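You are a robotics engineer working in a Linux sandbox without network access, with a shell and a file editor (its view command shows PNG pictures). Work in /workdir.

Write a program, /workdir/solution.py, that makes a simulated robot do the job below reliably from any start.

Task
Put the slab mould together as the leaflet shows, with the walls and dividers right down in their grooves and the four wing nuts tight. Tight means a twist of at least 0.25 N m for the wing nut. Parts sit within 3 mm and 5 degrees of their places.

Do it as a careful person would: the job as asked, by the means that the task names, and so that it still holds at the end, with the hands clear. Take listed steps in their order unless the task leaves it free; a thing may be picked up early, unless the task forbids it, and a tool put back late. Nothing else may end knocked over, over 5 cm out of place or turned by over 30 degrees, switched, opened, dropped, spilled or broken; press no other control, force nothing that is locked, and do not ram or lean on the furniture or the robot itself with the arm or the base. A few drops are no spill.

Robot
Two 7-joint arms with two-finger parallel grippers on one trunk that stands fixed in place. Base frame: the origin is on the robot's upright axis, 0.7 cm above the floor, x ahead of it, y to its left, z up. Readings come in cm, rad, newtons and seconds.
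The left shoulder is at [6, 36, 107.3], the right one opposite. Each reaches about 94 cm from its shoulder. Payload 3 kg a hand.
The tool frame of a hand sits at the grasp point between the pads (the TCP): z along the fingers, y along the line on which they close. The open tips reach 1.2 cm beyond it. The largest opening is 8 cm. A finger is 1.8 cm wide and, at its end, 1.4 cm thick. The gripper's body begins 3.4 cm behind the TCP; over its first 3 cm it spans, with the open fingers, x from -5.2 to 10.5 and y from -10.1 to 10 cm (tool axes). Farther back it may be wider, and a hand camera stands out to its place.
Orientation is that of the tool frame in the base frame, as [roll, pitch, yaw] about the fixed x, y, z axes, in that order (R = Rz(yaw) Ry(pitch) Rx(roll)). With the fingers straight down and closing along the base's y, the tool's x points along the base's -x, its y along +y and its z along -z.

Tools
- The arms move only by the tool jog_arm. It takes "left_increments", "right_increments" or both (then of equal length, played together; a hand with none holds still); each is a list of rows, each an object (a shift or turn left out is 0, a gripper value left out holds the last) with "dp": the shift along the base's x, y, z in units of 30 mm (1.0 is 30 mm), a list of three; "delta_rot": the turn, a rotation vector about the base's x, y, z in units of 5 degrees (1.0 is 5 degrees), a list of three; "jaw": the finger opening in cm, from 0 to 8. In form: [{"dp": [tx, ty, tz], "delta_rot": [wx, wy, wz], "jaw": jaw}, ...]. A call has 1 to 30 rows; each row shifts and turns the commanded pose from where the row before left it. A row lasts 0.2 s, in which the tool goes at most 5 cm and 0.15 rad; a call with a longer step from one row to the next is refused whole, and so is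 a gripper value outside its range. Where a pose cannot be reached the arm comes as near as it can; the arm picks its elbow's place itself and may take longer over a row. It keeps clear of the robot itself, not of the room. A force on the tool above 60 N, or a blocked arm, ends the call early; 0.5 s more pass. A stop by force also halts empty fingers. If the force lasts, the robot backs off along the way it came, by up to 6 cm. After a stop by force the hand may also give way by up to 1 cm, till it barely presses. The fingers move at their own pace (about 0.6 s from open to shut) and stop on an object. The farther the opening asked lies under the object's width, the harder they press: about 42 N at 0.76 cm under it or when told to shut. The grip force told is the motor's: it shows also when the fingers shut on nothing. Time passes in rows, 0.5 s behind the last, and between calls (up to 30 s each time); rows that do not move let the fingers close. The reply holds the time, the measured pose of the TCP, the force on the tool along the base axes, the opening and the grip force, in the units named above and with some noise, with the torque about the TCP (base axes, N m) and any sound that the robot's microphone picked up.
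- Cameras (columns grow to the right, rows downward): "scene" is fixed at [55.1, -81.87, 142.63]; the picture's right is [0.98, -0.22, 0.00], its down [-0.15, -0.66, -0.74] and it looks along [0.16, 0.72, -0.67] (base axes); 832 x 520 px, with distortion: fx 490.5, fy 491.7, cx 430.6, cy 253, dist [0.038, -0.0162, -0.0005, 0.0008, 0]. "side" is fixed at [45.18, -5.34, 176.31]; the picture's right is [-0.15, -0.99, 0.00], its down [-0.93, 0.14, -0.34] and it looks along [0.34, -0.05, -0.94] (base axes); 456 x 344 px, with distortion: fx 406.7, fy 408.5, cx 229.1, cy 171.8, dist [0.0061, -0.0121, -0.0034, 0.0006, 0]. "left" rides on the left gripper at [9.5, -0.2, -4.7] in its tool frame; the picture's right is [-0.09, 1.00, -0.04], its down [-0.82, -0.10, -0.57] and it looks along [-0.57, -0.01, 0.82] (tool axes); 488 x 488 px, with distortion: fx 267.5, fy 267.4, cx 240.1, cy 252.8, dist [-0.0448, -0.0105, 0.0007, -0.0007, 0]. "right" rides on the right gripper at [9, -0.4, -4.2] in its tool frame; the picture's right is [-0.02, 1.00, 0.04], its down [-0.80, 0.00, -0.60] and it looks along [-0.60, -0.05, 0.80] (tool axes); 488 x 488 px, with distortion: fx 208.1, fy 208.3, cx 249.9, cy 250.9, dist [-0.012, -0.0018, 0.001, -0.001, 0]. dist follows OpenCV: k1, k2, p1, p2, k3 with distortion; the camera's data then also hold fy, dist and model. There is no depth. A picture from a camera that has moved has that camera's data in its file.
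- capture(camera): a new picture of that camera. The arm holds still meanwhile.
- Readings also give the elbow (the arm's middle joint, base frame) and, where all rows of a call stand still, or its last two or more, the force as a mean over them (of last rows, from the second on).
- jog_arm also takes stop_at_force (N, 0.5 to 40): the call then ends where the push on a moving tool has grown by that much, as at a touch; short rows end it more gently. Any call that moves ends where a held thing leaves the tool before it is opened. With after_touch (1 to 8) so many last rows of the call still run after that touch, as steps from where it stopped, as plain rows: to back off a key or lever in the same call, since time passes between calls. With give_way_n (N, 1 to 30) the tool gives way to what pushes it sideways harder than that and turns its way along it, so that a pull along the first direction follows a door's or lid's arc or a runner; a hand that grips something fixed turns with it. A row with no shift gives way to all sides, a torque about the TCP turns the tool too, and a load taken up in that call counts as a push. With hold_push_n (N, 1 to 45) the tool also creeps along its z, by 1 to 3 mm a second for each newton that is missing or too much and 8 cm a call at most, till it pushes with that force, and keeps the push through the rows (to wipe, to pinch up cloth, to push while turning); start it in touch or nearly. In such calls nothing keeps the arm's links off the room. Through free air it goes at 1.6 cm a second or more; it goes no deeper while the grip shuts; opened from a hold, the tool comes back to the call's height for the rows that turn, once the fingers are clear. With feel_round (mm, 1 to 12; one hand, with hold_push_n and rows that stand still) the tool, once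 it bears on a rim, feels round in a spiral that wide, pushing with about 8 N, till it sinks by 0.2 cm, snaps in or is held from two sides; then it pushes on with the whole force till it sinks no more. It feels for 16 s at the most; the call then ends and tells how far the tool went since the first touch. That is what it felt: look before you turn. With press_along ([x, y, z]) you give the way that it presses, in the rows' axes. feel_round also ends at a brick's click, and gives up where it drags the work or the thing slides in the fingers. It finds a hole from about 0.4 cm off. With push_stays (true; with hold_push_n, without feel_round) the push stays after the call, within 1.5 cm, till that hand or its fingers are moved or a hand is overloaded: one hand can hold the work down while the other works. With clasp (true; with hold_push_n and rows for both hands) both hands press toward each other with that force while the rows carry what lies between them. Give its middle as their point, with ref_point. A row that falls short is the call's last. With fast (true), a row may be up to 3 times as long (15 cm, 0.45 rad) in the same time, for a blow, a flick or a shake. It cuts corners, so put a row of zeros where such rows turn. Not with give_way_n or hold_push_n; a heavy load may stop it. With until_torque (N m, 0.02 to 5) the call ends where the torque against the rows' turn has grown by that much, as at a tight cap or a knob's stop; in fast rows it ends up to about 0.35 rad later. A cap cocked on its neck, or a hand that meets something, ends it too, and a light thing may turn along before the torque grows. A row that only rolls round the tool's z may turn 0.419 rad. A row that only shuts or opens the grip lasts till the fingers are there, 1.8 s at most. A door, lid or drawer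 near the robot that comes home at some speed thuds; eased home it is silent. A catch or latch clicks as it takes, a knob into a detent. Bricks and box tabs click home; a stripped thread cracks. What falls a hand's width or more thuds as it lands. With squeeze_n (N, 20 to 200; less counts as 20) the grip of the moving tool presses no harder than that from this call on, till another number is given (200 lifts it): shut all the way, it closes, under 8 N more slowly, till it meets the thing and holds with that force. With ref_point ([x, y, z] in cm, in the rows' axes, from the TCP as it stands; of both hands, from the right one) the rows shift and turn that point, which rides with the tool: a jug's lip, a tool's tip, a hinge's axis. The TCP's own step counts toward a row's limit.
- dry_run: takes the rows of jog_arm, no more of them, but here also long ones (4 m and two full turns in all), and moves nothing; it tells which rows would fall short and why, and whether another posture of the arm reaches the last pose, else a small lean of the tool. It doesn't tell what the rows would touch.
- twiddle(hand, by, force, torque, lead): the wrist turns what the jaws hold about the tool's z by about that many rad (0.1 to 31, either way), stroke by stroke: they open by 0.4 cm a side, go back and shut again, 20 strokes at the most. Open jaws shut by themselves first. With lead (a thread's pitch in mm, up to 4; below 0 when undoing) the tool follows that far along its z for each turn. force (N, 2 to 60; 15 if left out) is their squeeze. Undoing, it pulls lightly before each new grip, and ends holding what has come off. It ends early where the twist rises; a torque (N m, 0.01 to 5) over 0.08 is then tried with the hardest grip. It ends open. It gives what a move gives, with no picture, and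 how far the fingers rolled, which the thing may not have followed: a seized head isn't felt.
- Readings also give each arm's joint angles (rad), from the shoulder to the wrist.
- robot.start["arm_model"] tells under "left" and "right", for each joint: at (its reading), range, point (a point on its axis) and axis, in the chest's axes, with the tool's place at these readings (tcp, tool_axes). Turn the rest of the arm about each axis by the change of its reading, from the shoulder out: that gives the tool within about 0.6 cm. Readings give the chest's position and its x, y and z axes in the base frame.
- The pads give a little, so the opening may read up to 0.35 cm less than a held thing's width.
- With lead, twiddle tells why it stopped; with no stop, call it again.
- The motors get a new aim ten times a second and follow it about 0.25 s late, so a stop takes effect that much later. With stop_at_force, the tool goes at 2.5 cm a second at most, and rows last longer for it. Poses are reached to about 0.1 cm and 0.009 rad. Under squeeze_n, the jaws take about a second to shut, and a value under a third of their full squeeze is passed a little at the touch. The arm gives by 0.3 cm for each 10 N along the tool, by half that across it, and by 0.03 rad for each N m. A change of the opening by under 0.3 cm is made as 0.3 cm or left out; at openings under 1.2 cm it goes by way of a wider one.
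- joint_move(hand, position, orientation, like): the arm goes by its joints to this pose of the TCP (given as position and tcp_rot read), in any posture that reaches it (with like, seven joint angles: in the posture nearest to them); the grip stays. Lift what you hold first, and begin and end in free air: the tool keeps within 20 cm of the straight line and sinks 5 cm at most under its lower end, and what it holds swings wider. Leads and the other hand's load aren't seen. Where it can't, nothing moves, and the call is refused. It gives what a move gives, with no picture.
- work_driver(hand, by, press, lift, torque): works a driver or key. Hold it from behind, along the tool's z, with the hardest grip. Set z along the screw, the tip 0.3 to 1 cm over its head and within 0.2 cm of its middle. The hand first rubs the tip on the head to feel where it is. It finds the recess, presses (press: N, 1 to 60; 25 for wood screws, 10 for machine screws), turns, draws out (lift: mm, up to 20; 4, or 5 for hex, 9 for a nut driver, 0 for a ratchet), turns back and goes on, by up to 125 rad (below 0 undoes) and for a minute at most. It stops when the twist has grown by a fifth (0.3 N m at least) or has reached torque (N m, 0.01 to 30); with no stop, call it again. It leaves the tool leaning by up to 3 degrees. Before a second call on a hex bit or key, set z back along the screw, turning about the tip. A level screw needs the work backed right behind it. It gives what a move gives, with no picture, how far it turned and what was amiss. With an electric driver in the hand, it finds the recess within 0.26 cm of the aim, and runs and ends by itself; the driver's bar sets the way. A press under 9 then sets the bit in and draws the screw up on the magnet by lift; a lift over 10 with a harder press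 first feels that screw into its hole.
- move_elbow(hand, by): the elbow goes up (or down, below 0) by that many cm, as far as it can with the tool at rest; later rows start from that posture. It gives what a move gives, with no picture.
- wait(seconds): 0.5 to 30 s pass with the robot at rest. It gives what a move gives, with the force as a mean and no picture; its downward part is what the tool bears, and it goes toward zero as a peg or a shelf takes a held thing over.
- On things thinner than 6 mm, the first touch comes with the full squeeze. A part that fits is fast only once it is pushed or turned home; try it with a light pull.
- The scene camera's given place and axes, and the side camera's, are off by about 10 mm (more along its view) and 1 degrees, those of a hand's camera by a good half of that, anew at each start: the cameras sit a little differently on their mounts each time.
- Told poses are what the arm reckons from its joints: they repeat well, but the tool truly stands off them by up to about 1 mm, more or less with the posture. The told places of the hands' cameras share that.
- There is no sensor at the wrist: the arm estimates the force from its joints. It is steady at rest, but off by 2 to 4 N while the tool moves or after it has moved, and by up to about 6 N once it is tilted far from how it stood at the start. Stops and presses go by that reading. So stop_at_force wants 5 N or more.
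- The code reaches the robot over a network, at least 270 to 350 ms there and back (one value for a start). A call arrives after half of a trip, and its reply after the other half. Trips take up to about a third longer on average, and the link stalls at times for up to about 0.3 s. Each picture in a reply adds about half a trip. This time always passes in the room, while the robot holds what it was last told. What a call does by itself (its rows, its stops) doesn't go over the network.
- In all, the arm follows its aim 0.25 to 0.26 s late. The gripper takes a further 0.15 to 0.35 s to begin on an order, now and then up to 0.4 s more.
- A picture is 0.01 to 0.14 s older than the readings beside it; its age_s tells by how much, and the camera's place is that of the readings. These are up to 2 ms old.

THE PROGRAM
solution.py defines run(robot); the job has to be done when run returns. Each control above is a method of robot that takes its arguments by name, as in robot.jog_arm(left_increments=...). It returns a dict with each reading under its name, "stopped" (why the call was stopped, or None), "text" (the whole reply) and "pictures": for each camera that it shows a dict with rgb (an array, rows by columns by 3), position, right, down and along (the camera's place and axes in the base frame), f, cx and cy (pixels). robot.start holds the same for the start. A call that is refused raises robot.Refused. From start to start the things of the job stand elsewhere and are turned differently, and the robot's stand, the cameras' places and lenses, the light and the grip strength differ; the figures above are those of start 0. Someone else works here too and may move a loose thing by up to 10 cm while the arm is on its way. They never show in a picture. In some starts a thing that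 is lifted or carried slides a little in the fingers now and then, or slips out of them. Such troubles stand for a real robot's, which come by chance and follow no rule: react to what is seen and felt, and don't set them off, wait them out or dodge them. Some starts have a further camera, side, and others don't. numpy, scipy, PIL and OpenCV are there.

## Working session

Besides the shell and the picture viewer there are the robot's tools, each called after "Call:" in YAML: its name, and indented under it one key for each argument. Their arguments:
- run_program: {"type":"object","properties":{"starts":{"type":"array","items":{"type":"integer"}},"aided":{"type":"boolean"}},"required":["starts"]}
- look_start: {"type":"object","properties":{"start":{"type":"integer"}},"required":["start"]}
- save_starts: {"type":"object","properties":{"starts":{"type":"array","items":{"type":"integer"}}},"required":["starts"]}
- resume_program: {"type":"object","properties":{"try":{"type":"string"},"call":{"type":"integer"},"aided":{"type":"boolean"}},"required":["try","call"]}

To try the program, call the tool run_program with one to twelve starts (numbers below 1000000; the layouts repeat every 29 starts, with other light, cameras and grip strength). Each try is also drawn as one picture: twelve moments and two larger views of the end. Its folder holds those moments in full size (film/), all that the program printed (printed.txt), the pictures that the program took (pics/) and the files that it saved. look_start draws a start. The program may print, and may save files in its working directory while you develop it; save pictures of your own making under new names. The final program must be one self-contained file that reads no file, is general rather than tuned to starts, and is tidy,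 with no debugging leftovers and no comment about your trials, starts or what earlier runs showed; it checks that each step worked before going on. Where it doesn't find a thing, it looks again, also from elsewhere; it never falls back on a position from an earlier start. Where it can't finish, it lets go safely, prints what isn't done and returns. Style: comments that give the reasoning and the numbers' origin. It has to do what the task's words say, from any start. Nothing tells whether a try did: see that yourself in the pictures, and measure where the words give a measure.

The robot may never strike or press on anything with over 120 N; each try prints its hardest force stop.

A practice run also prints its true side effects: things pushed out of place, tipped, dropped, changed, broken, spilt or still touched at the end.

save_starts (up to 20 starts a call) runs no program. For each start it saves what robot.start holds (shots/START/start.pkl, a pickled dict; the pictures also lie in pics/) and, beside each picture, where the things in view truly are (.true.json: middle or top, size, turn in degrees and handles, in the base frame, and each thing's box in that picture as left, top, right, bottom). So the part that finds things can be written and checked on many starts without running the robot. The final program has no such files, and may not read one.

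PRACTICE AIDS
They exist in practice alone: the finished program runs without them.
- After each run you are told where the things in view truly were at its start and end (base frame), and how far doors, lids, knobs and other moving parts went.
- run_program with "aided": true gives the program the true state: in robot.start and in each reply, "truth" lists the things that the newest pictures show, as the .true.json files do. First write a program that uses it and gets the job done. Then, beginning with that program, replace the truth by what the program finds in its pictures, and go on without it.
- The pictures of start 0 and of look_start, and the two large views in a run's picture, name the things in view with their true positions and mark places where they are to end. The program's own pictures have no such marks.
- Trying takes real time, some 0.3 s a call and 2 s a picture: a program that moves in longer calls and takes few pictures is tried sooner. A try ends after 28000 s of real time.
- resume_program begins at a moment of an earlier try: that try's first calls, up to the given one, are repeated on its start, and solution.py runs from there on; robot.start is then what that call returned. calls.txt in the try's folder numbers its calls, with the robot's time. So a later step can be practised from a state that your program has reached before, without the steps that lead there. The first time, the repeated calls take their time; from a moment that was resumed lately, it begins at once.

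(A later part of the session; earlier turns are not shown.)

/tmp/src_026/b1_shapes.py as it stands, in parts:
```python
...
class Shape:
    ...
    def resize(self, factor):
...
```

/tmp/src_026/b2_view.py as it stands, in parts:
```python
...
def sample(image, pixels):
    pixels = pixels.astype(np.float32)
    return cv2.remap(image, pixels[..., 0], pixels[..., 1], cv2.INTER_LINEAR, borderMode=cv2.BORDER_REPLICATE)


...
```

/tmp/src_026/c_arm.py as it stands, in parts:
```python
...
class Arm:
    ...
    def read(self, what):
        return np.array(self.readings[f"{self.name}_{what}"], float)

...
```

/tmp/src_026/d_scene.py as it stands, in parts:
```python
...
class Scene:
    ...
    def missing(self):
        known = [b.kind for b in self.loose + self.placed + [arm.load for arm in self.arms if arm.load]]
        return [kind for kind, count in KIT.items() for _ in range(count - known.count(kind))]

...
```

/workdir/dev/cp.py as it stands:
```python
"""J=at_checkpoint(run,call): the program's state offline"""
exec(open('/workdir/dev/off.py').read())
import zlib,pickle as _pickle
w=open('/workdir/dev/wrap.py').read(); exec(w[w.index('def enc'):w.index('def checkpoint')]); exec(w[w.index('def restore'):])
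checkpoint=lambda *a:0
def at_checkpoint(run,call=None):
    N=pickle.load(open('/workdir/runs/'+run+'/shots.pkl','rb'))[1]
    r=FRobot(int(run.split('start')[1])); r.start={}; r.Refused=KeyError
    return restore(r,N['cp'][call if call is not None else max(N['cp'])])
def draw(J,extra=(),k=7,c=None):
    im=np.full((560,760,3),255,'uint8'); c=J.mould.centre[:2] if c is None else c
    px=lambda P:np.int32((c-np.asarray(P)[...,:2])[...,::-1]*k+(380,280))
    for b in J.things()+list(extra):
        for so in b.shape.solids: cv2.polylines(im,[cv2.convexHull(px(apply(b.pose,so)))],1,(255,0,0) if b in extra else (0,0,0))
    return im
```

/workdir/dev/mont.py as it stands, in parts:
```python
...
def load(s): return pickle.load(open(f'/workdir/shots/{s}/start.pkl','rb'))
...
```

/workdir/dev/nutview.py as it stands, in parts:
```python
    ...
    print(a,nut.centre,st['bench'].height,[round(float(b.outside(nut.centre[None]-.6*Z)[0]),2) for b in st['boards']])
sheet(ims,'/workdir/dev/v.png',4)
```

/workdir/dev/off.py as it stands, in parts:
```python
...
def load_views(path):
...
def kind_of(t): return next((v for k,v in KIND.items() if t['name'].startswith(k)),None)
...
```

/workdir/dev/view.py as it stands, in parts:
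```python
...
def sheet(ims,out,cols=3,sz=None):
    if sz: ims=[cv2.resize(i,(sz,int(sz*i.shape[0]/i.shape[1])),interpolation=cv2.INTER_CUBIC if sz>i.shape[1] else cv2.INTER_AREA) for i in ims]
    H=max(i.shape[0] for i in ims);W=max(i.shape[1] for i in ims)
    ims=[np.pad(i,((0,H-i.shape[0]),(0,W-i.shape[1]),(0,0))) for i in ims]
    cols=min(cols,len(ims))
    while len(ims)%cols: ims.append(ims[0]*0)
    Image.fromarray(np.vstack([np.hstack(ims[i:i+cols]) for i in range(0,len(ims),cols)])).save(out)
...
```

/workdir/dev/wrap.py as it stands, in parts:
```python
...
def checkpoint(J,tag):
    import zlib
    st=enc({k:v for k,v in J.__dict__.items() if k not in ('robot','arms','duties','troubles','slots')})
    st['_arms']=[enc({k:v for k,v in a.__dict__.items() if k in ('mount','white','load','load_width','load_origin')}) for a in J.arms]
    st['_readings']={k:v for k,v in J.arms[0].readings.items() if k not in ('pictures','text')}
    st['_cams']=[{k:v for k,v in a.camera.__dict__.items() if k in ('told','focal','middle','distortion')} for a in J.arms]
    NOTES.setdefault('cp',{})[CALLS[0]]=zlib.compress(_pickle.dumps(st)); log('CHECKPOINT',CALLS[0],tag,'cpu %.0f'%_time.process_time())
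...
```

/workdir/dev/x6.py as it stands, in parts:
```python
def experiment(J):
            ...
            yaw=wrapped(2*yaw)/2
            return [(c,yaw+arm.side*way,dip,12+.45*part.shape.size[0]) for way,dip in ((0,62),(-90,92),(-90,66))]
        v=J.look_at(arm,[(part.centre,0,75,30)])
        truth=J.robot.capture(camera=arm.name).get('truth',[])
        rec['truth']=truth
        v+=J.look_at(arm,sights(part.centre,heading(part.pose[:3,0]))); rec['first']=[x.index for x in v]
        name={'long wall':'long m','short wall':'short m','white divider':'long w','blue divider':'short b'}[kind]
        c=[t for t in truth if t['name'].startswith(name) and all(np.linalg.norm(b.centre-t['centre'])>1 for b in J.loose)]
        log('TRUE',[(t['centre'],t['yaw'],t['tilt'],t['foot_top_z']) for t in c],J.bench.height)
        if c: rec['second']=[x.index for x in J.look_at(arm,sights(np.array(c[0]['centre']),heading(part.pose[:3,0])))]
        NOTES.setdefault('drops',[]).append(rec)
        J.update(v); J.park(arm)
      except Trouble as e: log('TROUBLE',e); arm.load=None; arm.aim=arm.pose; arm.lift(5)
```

Call:
run_program:
  starts: [146,147,148,150,151,153,155,159,160,161,162,163]
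  aided: true

```text
start 146: the program ran to its end; ended at 0 s after 0 calls; force stops 0; side effects: none; picture: runs/026_start146/film.png
truly, at the start (base frame, cm): slab mould base middle [73.9, -12.9, 79.2], turned 0.0 degrees; long mould wall middle [76.7, 29.0, 78.1], turned 173.0 degrees; short mould wall middle [81.1, 18.5, 78.1], turned 173.0 degrees; long white divider middle [70.3, -29.8, 77.8], turned 179.0 degrees; short blue divider middle [68.6, -38.6, 77.8], turned -173.0 degrees; clamp bar middle [70.0, -45.4, 76.1], turned 179.0 degrees; long mould wall middle [76.2, 24.3, 78.1], turned 173.0 degrees; short mould wall middle [80.6, 13.8, 78.1], turned -7.0 degrees; long white divider middle [68.1, -33.9, 77.8], turned 164.0 degrees; short blue divider middle [70.1, -41.7, 77.8], turned 179.0 degrees; clamp bar middle [70.0, -49.6, 76.1], turned 179.0 degrees; wing nut middle [68.8, 19.1, 76.5], turned 9.0 degrees; wing nut middle [68.7, 13.6, 76.5], turned 156.0 degrees; wing nut middle [62.1, 19.1, 76.2], turned -25.0 degrees; wing nut middle [62.4, 14.9, 76.5], turned -179.0 degrees; divider board middle [70.1, -39.2, 75.8], turned -91.0 degrees
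truly, at the end (base frame, cm): slab mould base middle [73.9, -12.9, 79.2], turned 0.0 degrees; long mould wall middle [76.7, 29.0, 78.1], turned 173.0 degrees; short mould wall middle [81.1, 18.5, 78.1], turned 173.0 degrees; long white divider middle [70.3, -29.8, 77.8], turned 179.0 degrees; short blue divider middle [68.6, -38.6, 77.8], turned -173.0 degrees; clamp bar middle [70.0, -45.4, 76.1], turned 179.0 degrees; long mould wall middle [76.2, 24.3, 78.1], turned 173.0 degrees; short mould wall middle [80.6, 13.8, 78.1], turned -7.0 degrees; long white divider middle [68.1, -33.9, 77.8], turned 164.0 degrees; short blue divider middle [70.1, -41.7, 77.8], turned 179.0 degrees; clamp bar middle [70.0, -49.6, 76.1], turned 179.0 degrees; wing nut middle [68.8, 19.1, 76.5], turned 9.0 degrees; wing nut middle [68.7, 13.6, 76.5], turned 156.0 degrees; wing nut middle [62.1, 19.1, 76.2], turned -25.0 degrees; wing nut middle [62.4, 14.9, 76.5], turned -179.0 degrees; divider board middle [70.1, -39.2, 75.8], turned -91.0 degrees

start 147: the program ran to its end; ended at 0 s after 0 calls; force stops 0; side effects: none; picture: runs/026_start147/film.png
truly, at the start (base frame, cm): slab mould base middle [74.9, -2.9, 79.5], turned -89.0 degrees; long mould wall middle [77.3, 34.9, 78.4], turned -178.0 degrees; short mould wall middle [83.5, 24.9, 78.4], turned -178.0 degrees; long white divider middle [76.6, -24.8, 78.1], turned -176.0 degrees; short blue divider middle [79.0, -30.6, 78.1], turned -5.0 degrees; clamp bar middle [76.1, -40.2, 76.3], turned 172.0 degrees; long mould wall middle [77.5, 30.0, 78.4], turned -178.0 degrees; short mould wall middle [83.7, 20.1, 78.4], turned 2.0 degrees; long white divider middle [77.8, -28.3, 78.1],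 turned 1.0 degrees; short blue divider middle [76.7, -36.3, 78.1], turned 172.0 degrees; clamp bar middle [76.4, -44.3, 76.3], turned 175.0 degrees; wing nut middle [72.9, 23.1, 76.7], turned 116.0 degrees; wing nut middle [73.7, 14.8, 75.6], turned 104.0 degrees; wing nut middle [65.4, 23.9, 76.7], turned -172.0 degrees; wing nut middle [66.8, 17.9, 76.7], turned -144.0 degrees; divider board middle [77.0, -33.8, 76.0], turned -98.0 degrees
truly, at the end (base frame, cm): slab mould base middle [74.9, -2.9, 79.5], turned -89.0 degrees; long mould wall middle [77.3, 34.9, 78.4], turned -178.0 degrees; short mould wall middle [83.5, 24.9, 78.4], turned -178.0 degrees; long white divider middle [76.6, -24.8, 78.1], turned -176.0 degrees; short blue divider middle [79.0, -30.6, 78.1], turned -5.0 degrees; clamp bar middle [76.1, -40.2, 76.3], turned 172.0 degrees; long mould wall middle [77.5, 30.0, 78.4], turned -178.0 degrees; short mould wall middle [83.7, 20.1, 78.4], turned 2.0 degrees; long white divider middle [77.8, -28.3, 78.1], turned 1.0 degrees; short blue divider middle [76.7, -36.3, 78.1], turned 172.0 degrees; clamp bar middle [76.4, -44.3, 76.3], turned 175.0 degrees; wing nut middle [72.9, 23.1, 76.7], turned 116.0 degrees; wing nut middle [73.7, 14.8, 75.6], turned 104.0 degrees; wing nut middle [65.4, 23.9, 76.7], turned -172.0 degrees; wing nut middle [66.8, 17.9, 76.7], turned -144.0 degrees; divider board middle [77.0, -33.8, 76.0], turned -98.0 degrees

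start 148: the program ran to its end; ended at 0 s after 0 calls; force stops 0; side effects: none; picture: runs/026_start148/film.png
truly, at the start (base frame, cm): slab mould base middle [77.9, -3.8, 78.2], turned -175.0 degrees; long mould wall middle [75.5, 34.1, 77.0], turned -166.0 degrees; short mould wall middle [83.7, 25.5, 77.0], turned -166.0 degrees; long white divider middle [72.3, -25.3, 76.7], turned -165.0 degrees; short blue divider middle [74.4, -33.3, 76.7], turned -166.0 degrees; clamp bar middle [75.5, -41.5, 74.9], turned -169.0 degrees; long mould wall middle [76.7, 29.3, 77.0], turned -166.0 degrees; short mould wall middle [84.9, 20.8, 77.0], turned 14.0 degrees; long white divider middle [74.8, -28.4, 76.7], turned -170.0 degrees; short blue divider middle [75.4, -37.2, 76.7], turned -165.0 degrees; clamp bar middle [85.9, -43.3, 74.9], turned -167.0 degrees; wing nut middle [71.3, 21.4, 75.3], turned 105.0 degrees; wing nut middle [73.5, 15.6, 75.0], turned 132.0 degrees; wing nut middle [67.3, 23.4, 75.3], turned -107.0 degrees; wing nut middle [64.7, 14.5, 75.0], turned 41.0 degrees; wall board middle [77.4, 26.5, 74.6], turned -76.0 degrees
truly, at the end (base frame, cm): slab mould base middle [77.9, -3.8, 78.2], turned -175.0 degrees; long mould wall middle [75.5, 34.1, 77.0], turned -166.0 degrees; short mould wall middle [83.7, 25.5, 77.0], turned -166.0 degrees; long white divider middle [72.3, -25.3, 76.7], turned -165.0 degrees; short blue divider middle [74.4, -33.3, 76.7], turned -166.0 degrees; clamp bar middle [75.5, -41.5, 74.9], turned -169.0 degrees; long mould wall middle [76.7, 29.3, 77.0], turned -166.0 degrees; short mould wall middle [84.9, 20.8, 77.0], turned 14.0 degrees; long white divider middle [74.8, -28.4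, 76.7], turned -170.0 degrees; short blue divider middle [75.4, -37.2, 76.7], turned -165.0 degrees; clamp bar middle [85.9, -43.3, 74.9], turned -167.0 degrees; wing nut middle [71.3, 21.4, 75.3], turned 105.0 degrees; wing nut middle [73.5, 15.6, 75.0], turned 132.0 degrees; wing nut middle [67.3, 23.4, 75.3], turned -107.0 degrees; wing nut middle [64.7, 14.5, 75.0], turned 41.0 degrees; wall board middle [77.4, 26.5, 74.6], turned -76.0 degrees

start 150: the program ran to its end; ended at 0 s after 0 calls; force stops 0; side effects: none; picture: runs/026_start150/film.png
truly, at the start (base frame, cm): slab mould base middle [75.2, -1.2, 77.6], turned -78.0 degrees; long mould wall middle [70.7, 37.2, 76.5], turned 177.0 degrees; short mould wall middle [75.8, 27.3, 76.5], turned 177.0 degrees; long white divider middle [74.4, -22.5, 76.2], turned -161.0 degrees; short blue divider middle [76.9, -29.8, 76.2], turned -161.0 degrees; clamp bar middle [77.8, -37.1, 74.5], turned -162.0 degrees; long mould wall middle [70.5, 32.6, 76.5], turned 177.0 degrees; short mould wall middle [75.5, 22.6, 76.5], turned -3.0 degrees; long white divider middle [74.8, -28.1, 76.2], turned -160.0 degrees; short blue divider middle [77.6, -32.4, 76.2], turned -162.0 degrees; clamp bar middle [79.3, -40.9, 74.5], turned -165.0 degrees; wing nut middle [64.0, 25.2, 74.9], turned -62.0 degrees; wing nut middle [65.6, 17.6, 73.9], turned -145.0 degrees; wing nut middle [52.6, 24.3, 73.9], turned -55.0 degrees; wing nut middle [56.1, 16.5, 73.9], turned -156.0 degrees; wall board middle [70.3, 29.8, 74.2], turned -93.0 degrees
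truly, at the end (base frame, cm): slab mould base middle [75.2, -1.2, 77.6], turned -78.0 degrees; long mould wall middle [70.7, 37.2, 76.5], turned 177.0 degrees; short mould wall middle [75.8, 27.3, 76.5], turned 177.0 degrees; long white divider middle [74.4, -22.5, 76.2], turned -161.0 degrees; short blue divider middle [76.9, -29.8, 76.2], turned -161.0 degrees; clamp bar middle [77.8, -37.1, 74.5], turned -162.0 degrees; long mould wall middle [70.5, 32.6, 76.5], turned 177.0 degrees; short mould wall middle [75.5, 22.6, 76.5], turned -3.0 degrees; long white divider middle [74.8, -28.1, 76.2], turned -160.0 degrees; short blue divider middle [77.6, -32.4, 76.2], turned -162.0 degrees; clamp bar middle [79.3, -40.9, 74.5], turned -165.0 degrees; wing nut middle [64.0, 25.2, 74.9], turned -62.0 degrees; wing nut middle [65.6, 17.6, 73.9], turned -145.0 degrees; wing nut middle [52.6, 24.3, 73.9], turned -55.0 degrees; wing nut middle [56.1, 16.5, 73.9], turned -156.0 degrees; wall board middle [70.3, 29.8, 74.2], turned -93.0 degrees

start 151: the program ran to its end; ended at 0 s after 0 calls; force stops 0; side effects: none; picture: runs/026_start151/film.png
truly, at the start (base frame, cm): slab mould base middle [77.1, -1.5, 77.9], turned -75.0 degrees; long mould wall middle [71.1, 34.4, 76.8], turned -168.0 degrees; short mould wall middle [78.9, 25.8, 76.8], turned -168.0 degrees; long white divider middle [76.1, -22.6, 76.4], turned -162.0 degrees; short blue divider middle [77.8, -29.2, 76.4], turned 16.0 degrees; clamp bar middle [81.1, -37.8, 74.7], turned -162.0 degrees; long mould wall middle [72.1, 29.7, 76.8], turned -168.0 degrees; short mould wall middle [79.9, 21.1, 76.8], turned 12.0 degrees; long white divider middle [77.4, -26.5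, 76.4], turned -162.0 degrees; short blue divider middle [80.9, -35.2, 76.4], turned -162.0 degrees; clamp bar middle [85.7, -41.7, 74.7], turned -171.0 degrees; wing nut middle [66.8, 20.8, 75.1], turned -6.0 degrees; wing nut middle [67.9, 15.6, 74.8], turned 85.0 degrees; wing nut middle [57.1, 24.6, 74.2], turned 125.0 degrees; wing nut middle [61.9, 20.7, 74.8], turned 107.0 degrees; wall board middle [72.7, 26.9, 74.4], turned -78.0 degrees
truly, at the end (base frame, cm): slab mould base middle [77.1, -1.5, 77.9], turned -75.0 degrees; long mould wall middle [71.1, 34.4, 76.8], turned -168.0 degrees; short mould wall middle [78.9, 25.8, 76.8], turned -168.0 degrees; long white divider middle [76.1, -22.6, 76.4], turned -162.0 degrees; short blue divider middle [77.8, -29.2, 76.4], turned 16.0 degrees; clamp bar middle [81.1, -37.8, 74.7], turned -162.0 degrees; long mould wall middle [72.1, 29.7, 76.8], turned -168.0 degrees; short mould wall middle [79.9, 21.1, 76.8], turned 12.0 degrees; long white divider middle [77.4, -26.5, 76.4], turned -162.0 degrees; short blue divider middle [80.9, -35.2, 76.4], turned -162.0 degrees; clamp bar middle [85.7, -41.7, 74.7], turned -171.0 degrees; wing nut middle [66.8, 20.8, 75.1], turned -6.0 degrees; wing nut middle [67.9, 15.6, 74.8], turned 85.0 degrees; wing nut middle [57.1, 24.6, 74.2], turned 125.0 degrees; wing nut middle [61.9, 20.7, 74.8], turned 107.0 degrees; wall board middle [72.7, 26.9, 74.4], turned -78.0 degrees

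start 153: the program ran to its end; ended at 0 s after 0 calls; force stops 0; side effects: none; picture: runs/026_start153/film.png
truly, at the start (base frame, cm): slab mould base middle [74.1, 7.3, 78.3], turned 98.0 degrees; long mould wall middle [73.1, 46.9, 77.2], turned -173.0 degrees; short mould wall middle [79.9, 37.7, 77.2], turned -173.0 degrees; long white divider middle [74.3, -13.5, 76.9], turned -172.0 degrees; short blue divider middle [74.3, -22.7, 76.9], turned -2.0 degrees; clamp bar middle [76.1, -28.8, 75.2], turned 177.0 degrees; long mould wall middle [73.6, 42.2, 77.2], turned -173.0 degrees; short mould wall middle [80.5, 33.0, 77.2], turned 7.0 degrees; long white divider middle [75.1, -17.6, 76.9], turned 177.0 degrees; short blue divider middle [74.7, -25.6, 76.9], turned 177.0 degrees; clamp bar middle [75.0, -33.2, 75.2], turned 175.0 degrees; wing nut middle [68.8, 37.7, 75.6], turned -47.0 degrees; wing nut middle [67.9, 31.5, 75.6], turned -3.0 degrees; wing nut middle [57.1, 37.6, 74.4], turned -161.0 degrees; wing nut middle [58.8, 30.2, 74.5], turned 156.0 degrees; divider board middle [74.8, -23.1, 74.9], turned -93.0 degrees
truly, at the end (base frame, cm): slab mould base middle [74.1, 7.3, 78.3], turned 98.0 degrees; long mould wall middle [73.1, 46.9, 77.2], turned -173.0 degrees; short mould wall middle [79.9, 37.7, 77.2], turned -173.0 degrees; long white divider middle [74.3, -13.5, 76.9], turned -172.0 degrees; short blue divider middle [74.3, -22.7, 76.9], turned -2.0 degrees; clamp bar middle [76.1, -28.8, 75.2], turned 177.0 degrees; long mould wall middle [73.6, 42.2, 77.2], turned -173.0 degrees; short mould wall middle [80.5, 33.0, 77.2], turned 7.0 degrees; long white divider middle [75.1, -17.6, 76.9], turned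 177.0 degrees; short blue divider middle [74.7, -25.6, 76.9], turned 177.0 degrees; clamp bar middle [75.0, -33.2, 75.2], turned 175.0 degrees; wing nut middle [68.8, 37.7, 75.6], turned -47.0 degrees; wing nut middle [67.9, 31.5, 75.6], turned -3.0 degrees; wing nut middle [57.1, 37.6, 74.4], turned -161.0 degrees; wing nut middle [58.8, 30.2, 74.5], turned 156.0 degrees; divider board middle [74.8, -23.1, 74.9], turned -93.0 degrees

start 155: the program ran to its end; ended at 0 s after 0 calls; force stops 0; side effects: none; picture: runs/026_start155/film.png
truly, at the start (base frame, cm): slab mould base middle [81.6, 12.9, 77.9], turned -95.0 degrees; long mould wall middle [79.6, 49.2, 76.7], turned -179.0 degrees; short mould wall middle [86.2, 40.8, 76.7], turned -179.0 degrees; long white divider middle [80.9, -11.3, 76.4], turned -153.0 degrees; short blue divider middle [83.5, -18.2, 76.4], turned 13.0 degrees; clamp bar middle [83.8, -25.8, 74.6], turned -171.0 degrees; long mould wall middle [79.7, 44.2, 76.7], turned -179.0 degrees; short mould wall middle [85.9, 34.0, 76.7], turned 1.0 degrees; long white divider middle [83.9, -14.5, 76.4], turned -163.0 degrees; short blue divider middle [84.9, -20.5, 76.4], turned -174.0 degrees; clamp bar middle [86.1, -30.5, 74.6], turned -168.0 degrees; wing nut middle [72.0, 37.1, 75.0], turned 45.0 degrees; wing nut middle [70.7, 31.9, 74.7], turned -167.0 degrees; wing nut middle [66.6, 38.2, 75.0], turned 165.0 degrees; wing nut middle [64.1, 29.5, 73.9], turned 170.0 degrees; wall board middle [79.8, 41.2, 74.3], turned -89.0 degrees
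truly, at the end (base frame, cm): slab mould base middle [81.6, 12.9, 77.9], turned -95.0 degrees; long mould wall middle [79.6, 49.2, 76.7], turned -179.0 degrees; short mould wall middle [86.2, 40.8, 76.7], turned -179.0 degrees; long white divider middle [80.9, -11.3, 76.4], turned -153.0 degrees; short blue divider middle [83.5, -18.2, 76.4], turned 13.0 degrees; clamp bar middle [83.8, -25.8, 74.6], turned -171.0 degrees; long mould wall middle [79.7, 44.2, 76.7], turned -179.0 degrees; short mould wall middle [85.9, 34.0, 76.7], turned 1.0 degrees; long white divider middle [83.9, -14.5, 76.4], turned -163.0 degrees; short blue divider middle [84.9, -20.5, 76.4], turned -174.0 degrees; clamp bar middle [86.1, -30.5, 74.6], turned -168.0 degrees; wing nut middle [72.0, 37.1, 75.0], turned 45.0 degrees; wing nut middle [70.7, 31.9, 74.7], turned -167.0 degrees; wing nut middle [66.6, 38.2, 75.0], turned 165.0 degrees; wing nut middle [64.1, 29.5, 73.9], turned 170.0 degrees; wall board middle [79.8, 41.2, 74.3], turned -89.0 degrees

start 159: the program ran to its end; ended at 0 s after 0 calls; force stops 0; side effects: none; picture: runs/026_start159/film.png
truly, at the start (base frame, cm): slab mould base middle [77.6, 4.5, 78.8], turned -90.0 degrees; long mould wall middle [74.7, 42.9, 77.7], turned 177.0 degrees; short mould wall middle [80.0, 32.1, 77.7], turned 177.0 degrees; long white divider middle [77.9, -17.0, 77.3], turned 177.0 degrees; short blue divider middle [76.1, -27.1, 77.3], turned -179.0 degrees; clamp bar middle [79.2, -32.4, 75.5], turned -4.0 degrees; long mould wall middle [74.4, 37.9, 77.7], turned 177.0 degrees; short mould wall middle [79.7, 27.1, 77.7], turned -3.0 degrees; long white divider middle [77.7, -21.2, 77.3],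 turned 177.0 degrees; short blue divider middle [77.4, -29.6, 77.3], turned 177.0 degrees; clamp bar middle [75.4, -38.3, 75.5], turned 180.0 degrees; wing nut middle [67.3, 33.6, 75.9], turned -52.0 degrees; wing nut middle [69.5, 23.7, 74.8], turned 146.0 degrees; wing nut middle [59.4, 32.7, 75.5], turned 105.0 degrees; wing nut middle [65.5, 28.3, 75.6], turned 79.0 degrees; wall board middle [74.2, 35.0, 75.2], turned -93.0 degrees
truly, at the end (base frame, cm): slab mould base middle [77.6, 4.5, 78.8], turned -90.0 degrees; long mould wall middle [74.7, 42.9, 77.7], turned 177.0 degrees; short mould wall middle [80.0, 32.1, 77.7], turned 177.0 degrees; long white divider middle [77.9, -17.0, 77.3], turned 177.0 degrees; short blue divider middle [76.1, -27.1, 77.3], turned -179.0 degrees; clamp bar middle [79.2, -32.4, 75.5], turned -4.0 degrees; long mould wall middle [74.4, 37.9, 77.7], turned 177.0 degrees; short mould wall middle [79.7, 27.1, 77.7], turned -3.0 degrees; long white divider middle [77.7, -21.2, 77.3], turned 177.0 degrees; short blue divider middle [77.4, -29.6, 77.3], turned 177.0 degrees; clamp bar middle [75.4, -38.3, 75.5], turned 180.0 degrees; wing nut middle [67.3, 33.6, 75.9], turned -52.0 degrees; wing nut middle [69.5, 23.7, 74.8], turned 146.0 degrees; wing nut middle [59.4, 32.7, 75.5], turned 105.0 degrees; wing nut middle [65.5, 28.3, 75.6], turned 79.0 degrees; wall board middle [74.2, 35.0, 75.2], turned -93.0 degrees

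start 160: the program ran to its end; ended at 0 s after 0 calls; force stops 0; side effects: none; picture: runs/026_start160/film.png
truly, at the start (base frame, cm): slab mould base middle [77.9, 7.5, 78.7], turned -91.0 degrees; long mould wall middle [72.9, 45.7, 77.5], turned -171.0 degrees; short mould wall middle [80.6, 36.1, 77.5], turned -171.0 degrees; long white divider middle [76.6, -13.8, 77.2], turned 157.0 degrees; short blue divider middle [75.9, -24.6, 77.2], turned 165.0 degrees; clamp bar middle [74.3, -31.0, 75.4], turned 165.0 degrees; long mould wall middle [73.7, 40.7, 77.5], turned -171.0 degrees; short mould wall middle [81.4, 31.1, 77.5], turned 9.0 degrees; long white divider middle [77.0, -18.7, 77.2], turned 168.0 degrees; short blue divider middle [75.2, -27.0, 77.2], turned 168.0 degrees; clamp bar middle [73.4, -35.4, 75.4], turned 168.0 degrees; wing nut middle [70.7, 33.6, 75.8], turned 95.0 degrees; wing nut middle [67.6, 29.3, 75.8], turned -178.0 degrees; wing nut middle [60.5, 31.9, 75.8], turned -107.0 degrees; wing nut middle [67.0, 25.9, 75.5], turned -6.0 degrees; wall board middle [74.2, 37.7, 75.0], turned -81.0 degrees
truly, at the end (base frame, cm): slab mould base middle [77.9, 7.5, 78.7], turned -91.0 degrees; long mould wall middle [72.9, 45.7, 77.5], turned -171.0 degrees; short mould wall middle [80.6, 36.1, 77.5], turned -171.0 degrees; long white divider middle [76.6, -13.8, 77.2], turned 157.0 degrees; short blue divider middle [75.9, -24.6, 77.2], turned 165.0 degrees; clamp bar middle [74.3, -31.0, 75.4], turned 165.0 degrees; long mould wall middle [73.7, 40.7, 77.5], turned -171.0 degrees; short mould wall middle [81.4, 31.1, 77.5], turned 9.0 degrees; long white divider middle [77.0, -18.7, 77.2], turned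 168.0 degrees; short blue divider middle [75.2, -27.0, 77.2], turned 168.0 degrees; clamp bar middle [73.4, -35.4, 75.4], turned 168.0 degrees; wing nut middle [70.7, 33.6, 75.8], turned 95.0 degrees; wing nut middle [67.6, 29.3, 75.8], turned -178.0 degrees; wing nut middle [60.5, 31.9, 75.8], turned -107.0 degrees; wing nut middle [67.0, 25.9, 75.5], turned -6.0 degrees; wall board middle [74.2, 37.7, 75.0], turned -81.0 degrees

start 161: the program ran to its end; ended at 0 s after 0 calls; force stops 0; side effects: none; picture: runs/026_start161/film.png
truly, at the start (base frame, cm): slab mould base middle [73.0, -9.1, 77.7], turned 78.0 degrees; long mould wall middle [75.6, 28.8, 76.6], turned -172.0 degrees; short mould wall middle [82.8, 19.6, 76.6], turned -172.0 degrees; long white divider middle [71.8, -28.8, 76.2], turned 160.0 degrees; short blue divider middle [67.8, -38.4, 76.2], turned 160.0 degrees; clamp bar middle [66.0, -44.8, 74.5], turned -17.0 degrees; long mould wall middle [76.3, 24.0, 76.6], turned -172.0 degrees; short mould wall middle [83.4, 14.9, 76.6], turned 8.0 degrees; long white divider middle [70.2, -34.5, 76.2], turned -6.0 degrees; short blue divider middle [67.1, -40.6, 76.2], turned 156.0 degrees; clamp bar middle [64.5, -50.3, 74.5], turned 162.0 degrees; wing nut middle [70.1, 19.3, 74.9], turned -83.0 degrees; wing nut middle [67.7, 10.6, 74.6], turned 121.0 degrees; wing nut middle [67.3, 15.1, 74.9], turned 13.0 degrees; wing nut middle [60.0, 13.7, 73.8], turned 177.0 degrees; divider board middle [67.3, -39.9, 74.2], turned -110.0 degrees
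truly, at the end (base frame, cm): slab mould base middle [73.0, -9.1, 77.7], turned 78.0 degrees; long mould wall middle [75.6, 28.8, 76.6], turned -172.0 degrees; short mould wall middle [82.8, 19.6, 76.6], turned -172.0 degrees; long white divider middle [71.8, -28.8, 76.2], turned 160.0 degrees; short blue divider middle [67.8, -38.4, 76.2], turned 160.0 degrees; clamp bar middle [66.0, -44.8, 74.5], turned -17.0 degrees; long mould wall middle [76.3, 24.0, 76.6], turned -172.0 degrees; short mould wall middle [83.4, 14.9, 76.6], turned 8.0 degrees; long white divider middle [70.2, -34.5, 76.2], turned -6.0 degrees; short blue divider middle [67.1, -40.6, 76.2], turned 156.0 degrees; clamp bar middle [64.5, -50.3, 74.5], turned 162.0 degrees; wing nut middle [70.1, 19.3, 74.9], turned -83.0 degrees; wing nut middle [67.7, 10.6, 74.6], turned 121.0 degrees; wing nut middle [67.3, 15.1, 74.9], turned 13.0 degrees; wing nut middle [60.0, 13.7, 73.8], turned 177.0 degrees; divider board middle [67.3, -39.9, 74.2], turned -110.0 degrees

start 162: the program ran to its end; ended at 0 s after 0 calls; force stops 0; side effects: none; picture: runs/026_start162/film.png
truly, at the start (base frame, cm): slab mould base middle [73.4, -4.1, 78.8], turned -3.0 degrees; long mould wall middle [73.3, 35.9, 77.7], turned 172.0 degrees; short mould wall middle [77.5, 25.2, 77.7], turned 172.0 degrees; long white divider middle [77.6, -23.3, 77.4], turned -176.0 degrees; short blue divider middle [75.9, -31.4, 77.4], turned 8.0 degrees; clamp bar middle [74.1, -39.4, 75.7], turned 176.0 degrees; long mould wall middle [72.6, 31.2, 77.7], turned 172.0 degrees; short mould wall middle [76.9, 20.4, 77.7], turned -8.0 degrees; long white divider middle [76.3, -27.4, 77.4], turned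 -177.0 degrees; short blue divider middle [75.5, -35.4, 77.4], turned 175.0 degrees; clamp bar middle [74.7, -43.4, 75.7], turned 175.0 degrees; wing nut middle [67.7, 26.4, 75.8], turned -96.0 degrees; wing nut middle [64.8, 23.9, 76.0], turned 130.0 degrees; wing nut middle [55.7, 25.5, 75.0], turned 107.0 degrees; wing nut middle [63.6, 15.7, 75.0], turned -175.0 degrees; wall board middle [72.2, 28.3, 75.3], turned -98.0 degrees
truly, at the end (base frame, cm): slab mould base middle [73.4, -4.1, 78.8], turned -3.0 degrees; long mould wall middle [73.3, 35.9, 77.7], turned 172.0 degrees; short mould wall middle [77.5, 25.2, 77.7], turned 172.0 degrees; long white divider middle [77.6, -23.3, 77.4], turned -176.0 degrees; short blue divider middle [75.9, -31.4, 77.4], turned 8.0 degrees; clamp bar middle [74.1, -39.4, 75.7], turned 176.0 degrees; long mould wall middle [72.6, 31.2, 77.7], turned 172.0 degrees; short mould wall middle [76.9, 20.4, 77.7], turned -8.0 degrees; long white divider middle [76.3, -27.4, 77.4], turned -177.0 degrees; short blue divider middle [75.5, -35.4, 77.4], turned 175.0 degrees; clamp bar middle [74.7, -43.4, 75.7], turned 175.0 degrees; wing nut middle [67.7, 26.4, 75.8], turned -96.0 degrees; wing nut middle [64.8, 23.9, 76.0], turned 130.0 degrees; wing nut middle [55.7, 25.5, 75.0], turned 107.0 degrees; wing nut middle [63.6, 15.7, 75.0], turned -175.0 degrees; wall board middle [72.2, 28.3, 75.3], turned -98.0 degrees

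start 163: the program ran to its end; ended at 0 s after 0 calls; force stops 0; side effects: none; picture: runs/026_start163/film.png
truly, at the start (base frame, cm): slab mould base middle [78.2, 8.7, 77.7], turned -94.0 degrees; long mould wall middle [77.1, 45.1, 76.5], turned 178.0 degrees; short mould wall middle [83.4, 34.7, 76.5], turned 178.0 degrees; long white divider middle [76.7, -12.0, 76.2], turned -174.0 degrees; short blue divider middle [77.4, -17.9, 76.2], turned -174.0 degrees; clamp bar middle [75.3, -27.9, 74.5], turned 176.0 degrees; long mould wall middle [76.8, 40.2, 76.5], turned 178.0 degrees; short mould wall middle [83.3, 29.8, 76.5], turned -2.0 degrees; long white divider middle [77.1, -16.0, 76.2], turned -174.0 degrees; short blue divider middle [78.5, -22.2, 76.2], turned 180.0 degrees; clamp bar middle [83.4, -33.0, 74.5], turned 177.0 degrees; wing nut middle [68.8, 36.9, 74.9], turned -56.0 degrees; wing nut middle [70.8, 27.4, 74.0], turned 177.0 degrees; wing nut middle [63.3, 36.2, 74.6], turned 5.0 degrees; wing nut middle [63.3, 32.6, 74.9], turned -180.0 degrees; divider board middle [77.6, -21.6, 74.1], turned -84.0 degrees
truly, at the end (base frame, cm): slab mould base middle [78.2, 8.7, 77.7], turned -94.0 degrees; long mould wall middle [77.1, 45.1, 76.5], turned 178.0 degrees; short mould wall middle [83.4, 34.7, 76.5], turned 178.0 degrees; long white divider middle [76.7, -12.0, 76.2], turned -174.0 degrees; short blue divider middle [77.4, -17.9, 76.2], turned -174.0 degrees; clamp bar middle [75.3, -27.9, 74.5], turned 176.0 degrees; long mould wall middle [76.8, 40.2, 76.5], turned 178.0 degrees; short mould wall middle [83.3, 29.8, 76.5], turned -2.0 degrees; long white divider middle [77.1, -16.0, 76.2],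 turned -174.0 degrees; short blue divider middle [78.5, -22.2, 76.2], turned 180.0 degrees; clamp bar middle [83.4, -33.0, 74.5], turned 177.0 degrees; wing nut middle [68.8, 36.9, 74.9], turned -56.0 degrees; wing nut middle [70.8, 27.4, 74.0], turned 177.0 degrees; wing nut middle [63.3, 36.2, 74.6], turned 5.0 degrees; wing nut middle [63.3, 32.6, 74.9], turned -180.0 degrees; divider board middle [77.6, -21.6, 74.1], turned -84.0 degrees
```

```bash
cd /workdir && tail -20 runs/026_start146/log.txt; cat runs/026_start146/printed.txt | head
```

```text
   0.0 Traceback (most recent call last):
  File "solution.py", line 2301, in run
    try: J.assemble(); log('DONE')
         ~~~~~~~~~~^^
  File "solution.py", line 2194, in assemble
    self.persist(self.survey, lambda: self.surveyed, 3)
    ~~~~~~~~~~~~^^^^^^^^^^^^^^^^^^^^^^^^^^^^^^^^^^^^^^^
  File "solution.py", line 2180, in persist
    checkpoint(self,getattr(step,'__name__',getattr(step,'args',''))) #D
    ~~~~~~~~~~^^^^^^^^^^^^^^^^^^^^^^^^^^^^^^^^^^^^^^^^^^^^^^^^^^^^^^^
  File "solution.py", line 2284, in checkpoint
    NOTES.setdefault('cp',{})[CALLS[0]]=zlib.compress(_pickle.dumps(st)); log('CHECKPOINT',CALLS[0],tag,'cpu %.0f'%_time.process_time())
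                                                      ~~~~~~~~~~~~~^^^^
_pickle.PicklingError: Can't pickle <class '<run_path>.Trouble'>: import of module '<run_path>' failed
```

```bash
cd /workdir && sed -i "s/('robot','arms','duties','troubles','slots')/('robot','arms','duties','troubles','slots','setbacks')/" dev/wrap.py && rm -rf runs/026_* && cat > dev/fallen.py <<'EOF'
"""samples of fallen slabs: sample(run,k) -> J, first views, second views, truth"""
exec(open('/workdir/dev/cp.py').read())
CASES=[(117,0),(124,0),(120,1),(120,2),(120,3),(122,1),(122,3),(124,2),(127,2),(127,3),(124,1)]
ORDER=('long wall','white divider','short wall','blue divider')
def case(s,k):
    run=f'025_start{s}'; S,N=pickle.load(open('/workdir/runs/'+run+'/shots.pkl','rb'))
    rec=next(r for r in N['drops'] if r['kind']==ORDER[k]); J=at_checkpoint(run,rec['cp']); V,arms=load_views('/workdir/runs/'+run)
    for a in J.arms: arms[a.name].mount=a.mount; arms[a.name].white=a.white
    return J,[V[i] for i in rec['first']],[V[i] for i in rec.get('second',[])],rec
EOF
cat > /tmp/t1.py <<'EOF'
exec(open('/workdir/dev/fallen.py').read())
ims=[]
for s,k in CASES:
    J,a,b,rec=case(s,k); v=(b or a)[0]
    im=cv2.resize(np.ascontiguousarray(v.pic['rgb'][::-1,::-1][110:]),None,fx=.75,fy=.75); cv2.putText(im,f'{s}/{k}',(5,270),0,.6,(255,0,0),2); ims.append(im)
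    print(s,k,J.missing(),round(J.bench.height,2),[(t['centre'],t['yaw'],t['tilt'],t['foot_top_z']) for t in rec['truth'] if kind_of(t)==rec['kind'] and all(np.linalg.norm(o.centre-t['centre'])>1 for o in J.loose)])
print(rec['truth'][1])
sheet(ims,'/workdir/dev/v.png',4)
EOF
python3 /tmp/t1.py
```

```text
117 0 ['long wall'] 74.79 [([76.1, 28.4, 77.4], 173.0, 90, [76.8, 77.9])]
124 0 ['long wall'] 73.9 [([71.8, 46.2, 76.5], -173.0, 90, [75.9, 77.1])]
120 1 ['white divider'] 74.94 [([72.0, -11.9, 75.1], 179.0, 90, [74.9, 75.3])]
120 2 ['short wall', 'white divider'] 74.94 [([84.2, 20.9, 75.9], -10.0, 102, [74.8, 77.1])]
120 3 ['short wall', 'white divider', 'blue divider'] 74.94 [([72.5, -29.3, 77.0], 180.0, 58, [75.6, 78.4]), ([73.2, -24.8, 77.3], -175.0, 86, [76.9, 77.7])]
122 1 ['white divider'] 73.5 [([74.5, -19.3, 75.0], -164.0, 72, [74.1, 75.9])]
122 3 ['white divider', 'blue divider'] 73.5 [([77.4, -27.8, 76.0], 18.0, 42, [74.1, 77.8]), ([79.5, -32.1, 76.4], -163.0, 0, [74.1, 78.8])]
124 2 ['long wall', 'short wall', 'white divider'] 73.9 [([77.9, 25.2, 74.4], 4.0, 90, [73.8, 75.0])]
127 2 ['short wall'] 75.02 [([81.8, 27.1, 78.4], -170.0, 21, [75.7, 81.0])]
127 3 ['short wall', 'blue divider'] 75.02 [([81.2, -24.3, 78.7], 161.0, 5, [75.7, 81.7])]
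124 1 ['long wall', 'white divider'] 73.9 [([75.1, -17.8, 76.9], 177.0, 6, [74.6, 79.3])]
{'name': 'long mould wall', 'centre': [71.8, 46.2, 76.5], 'size': [25.6, 1.1, 5.3], 'yaw': -173.0, 'tilt': 90, 'foot_top_z': [75.9, 77.1]}
```

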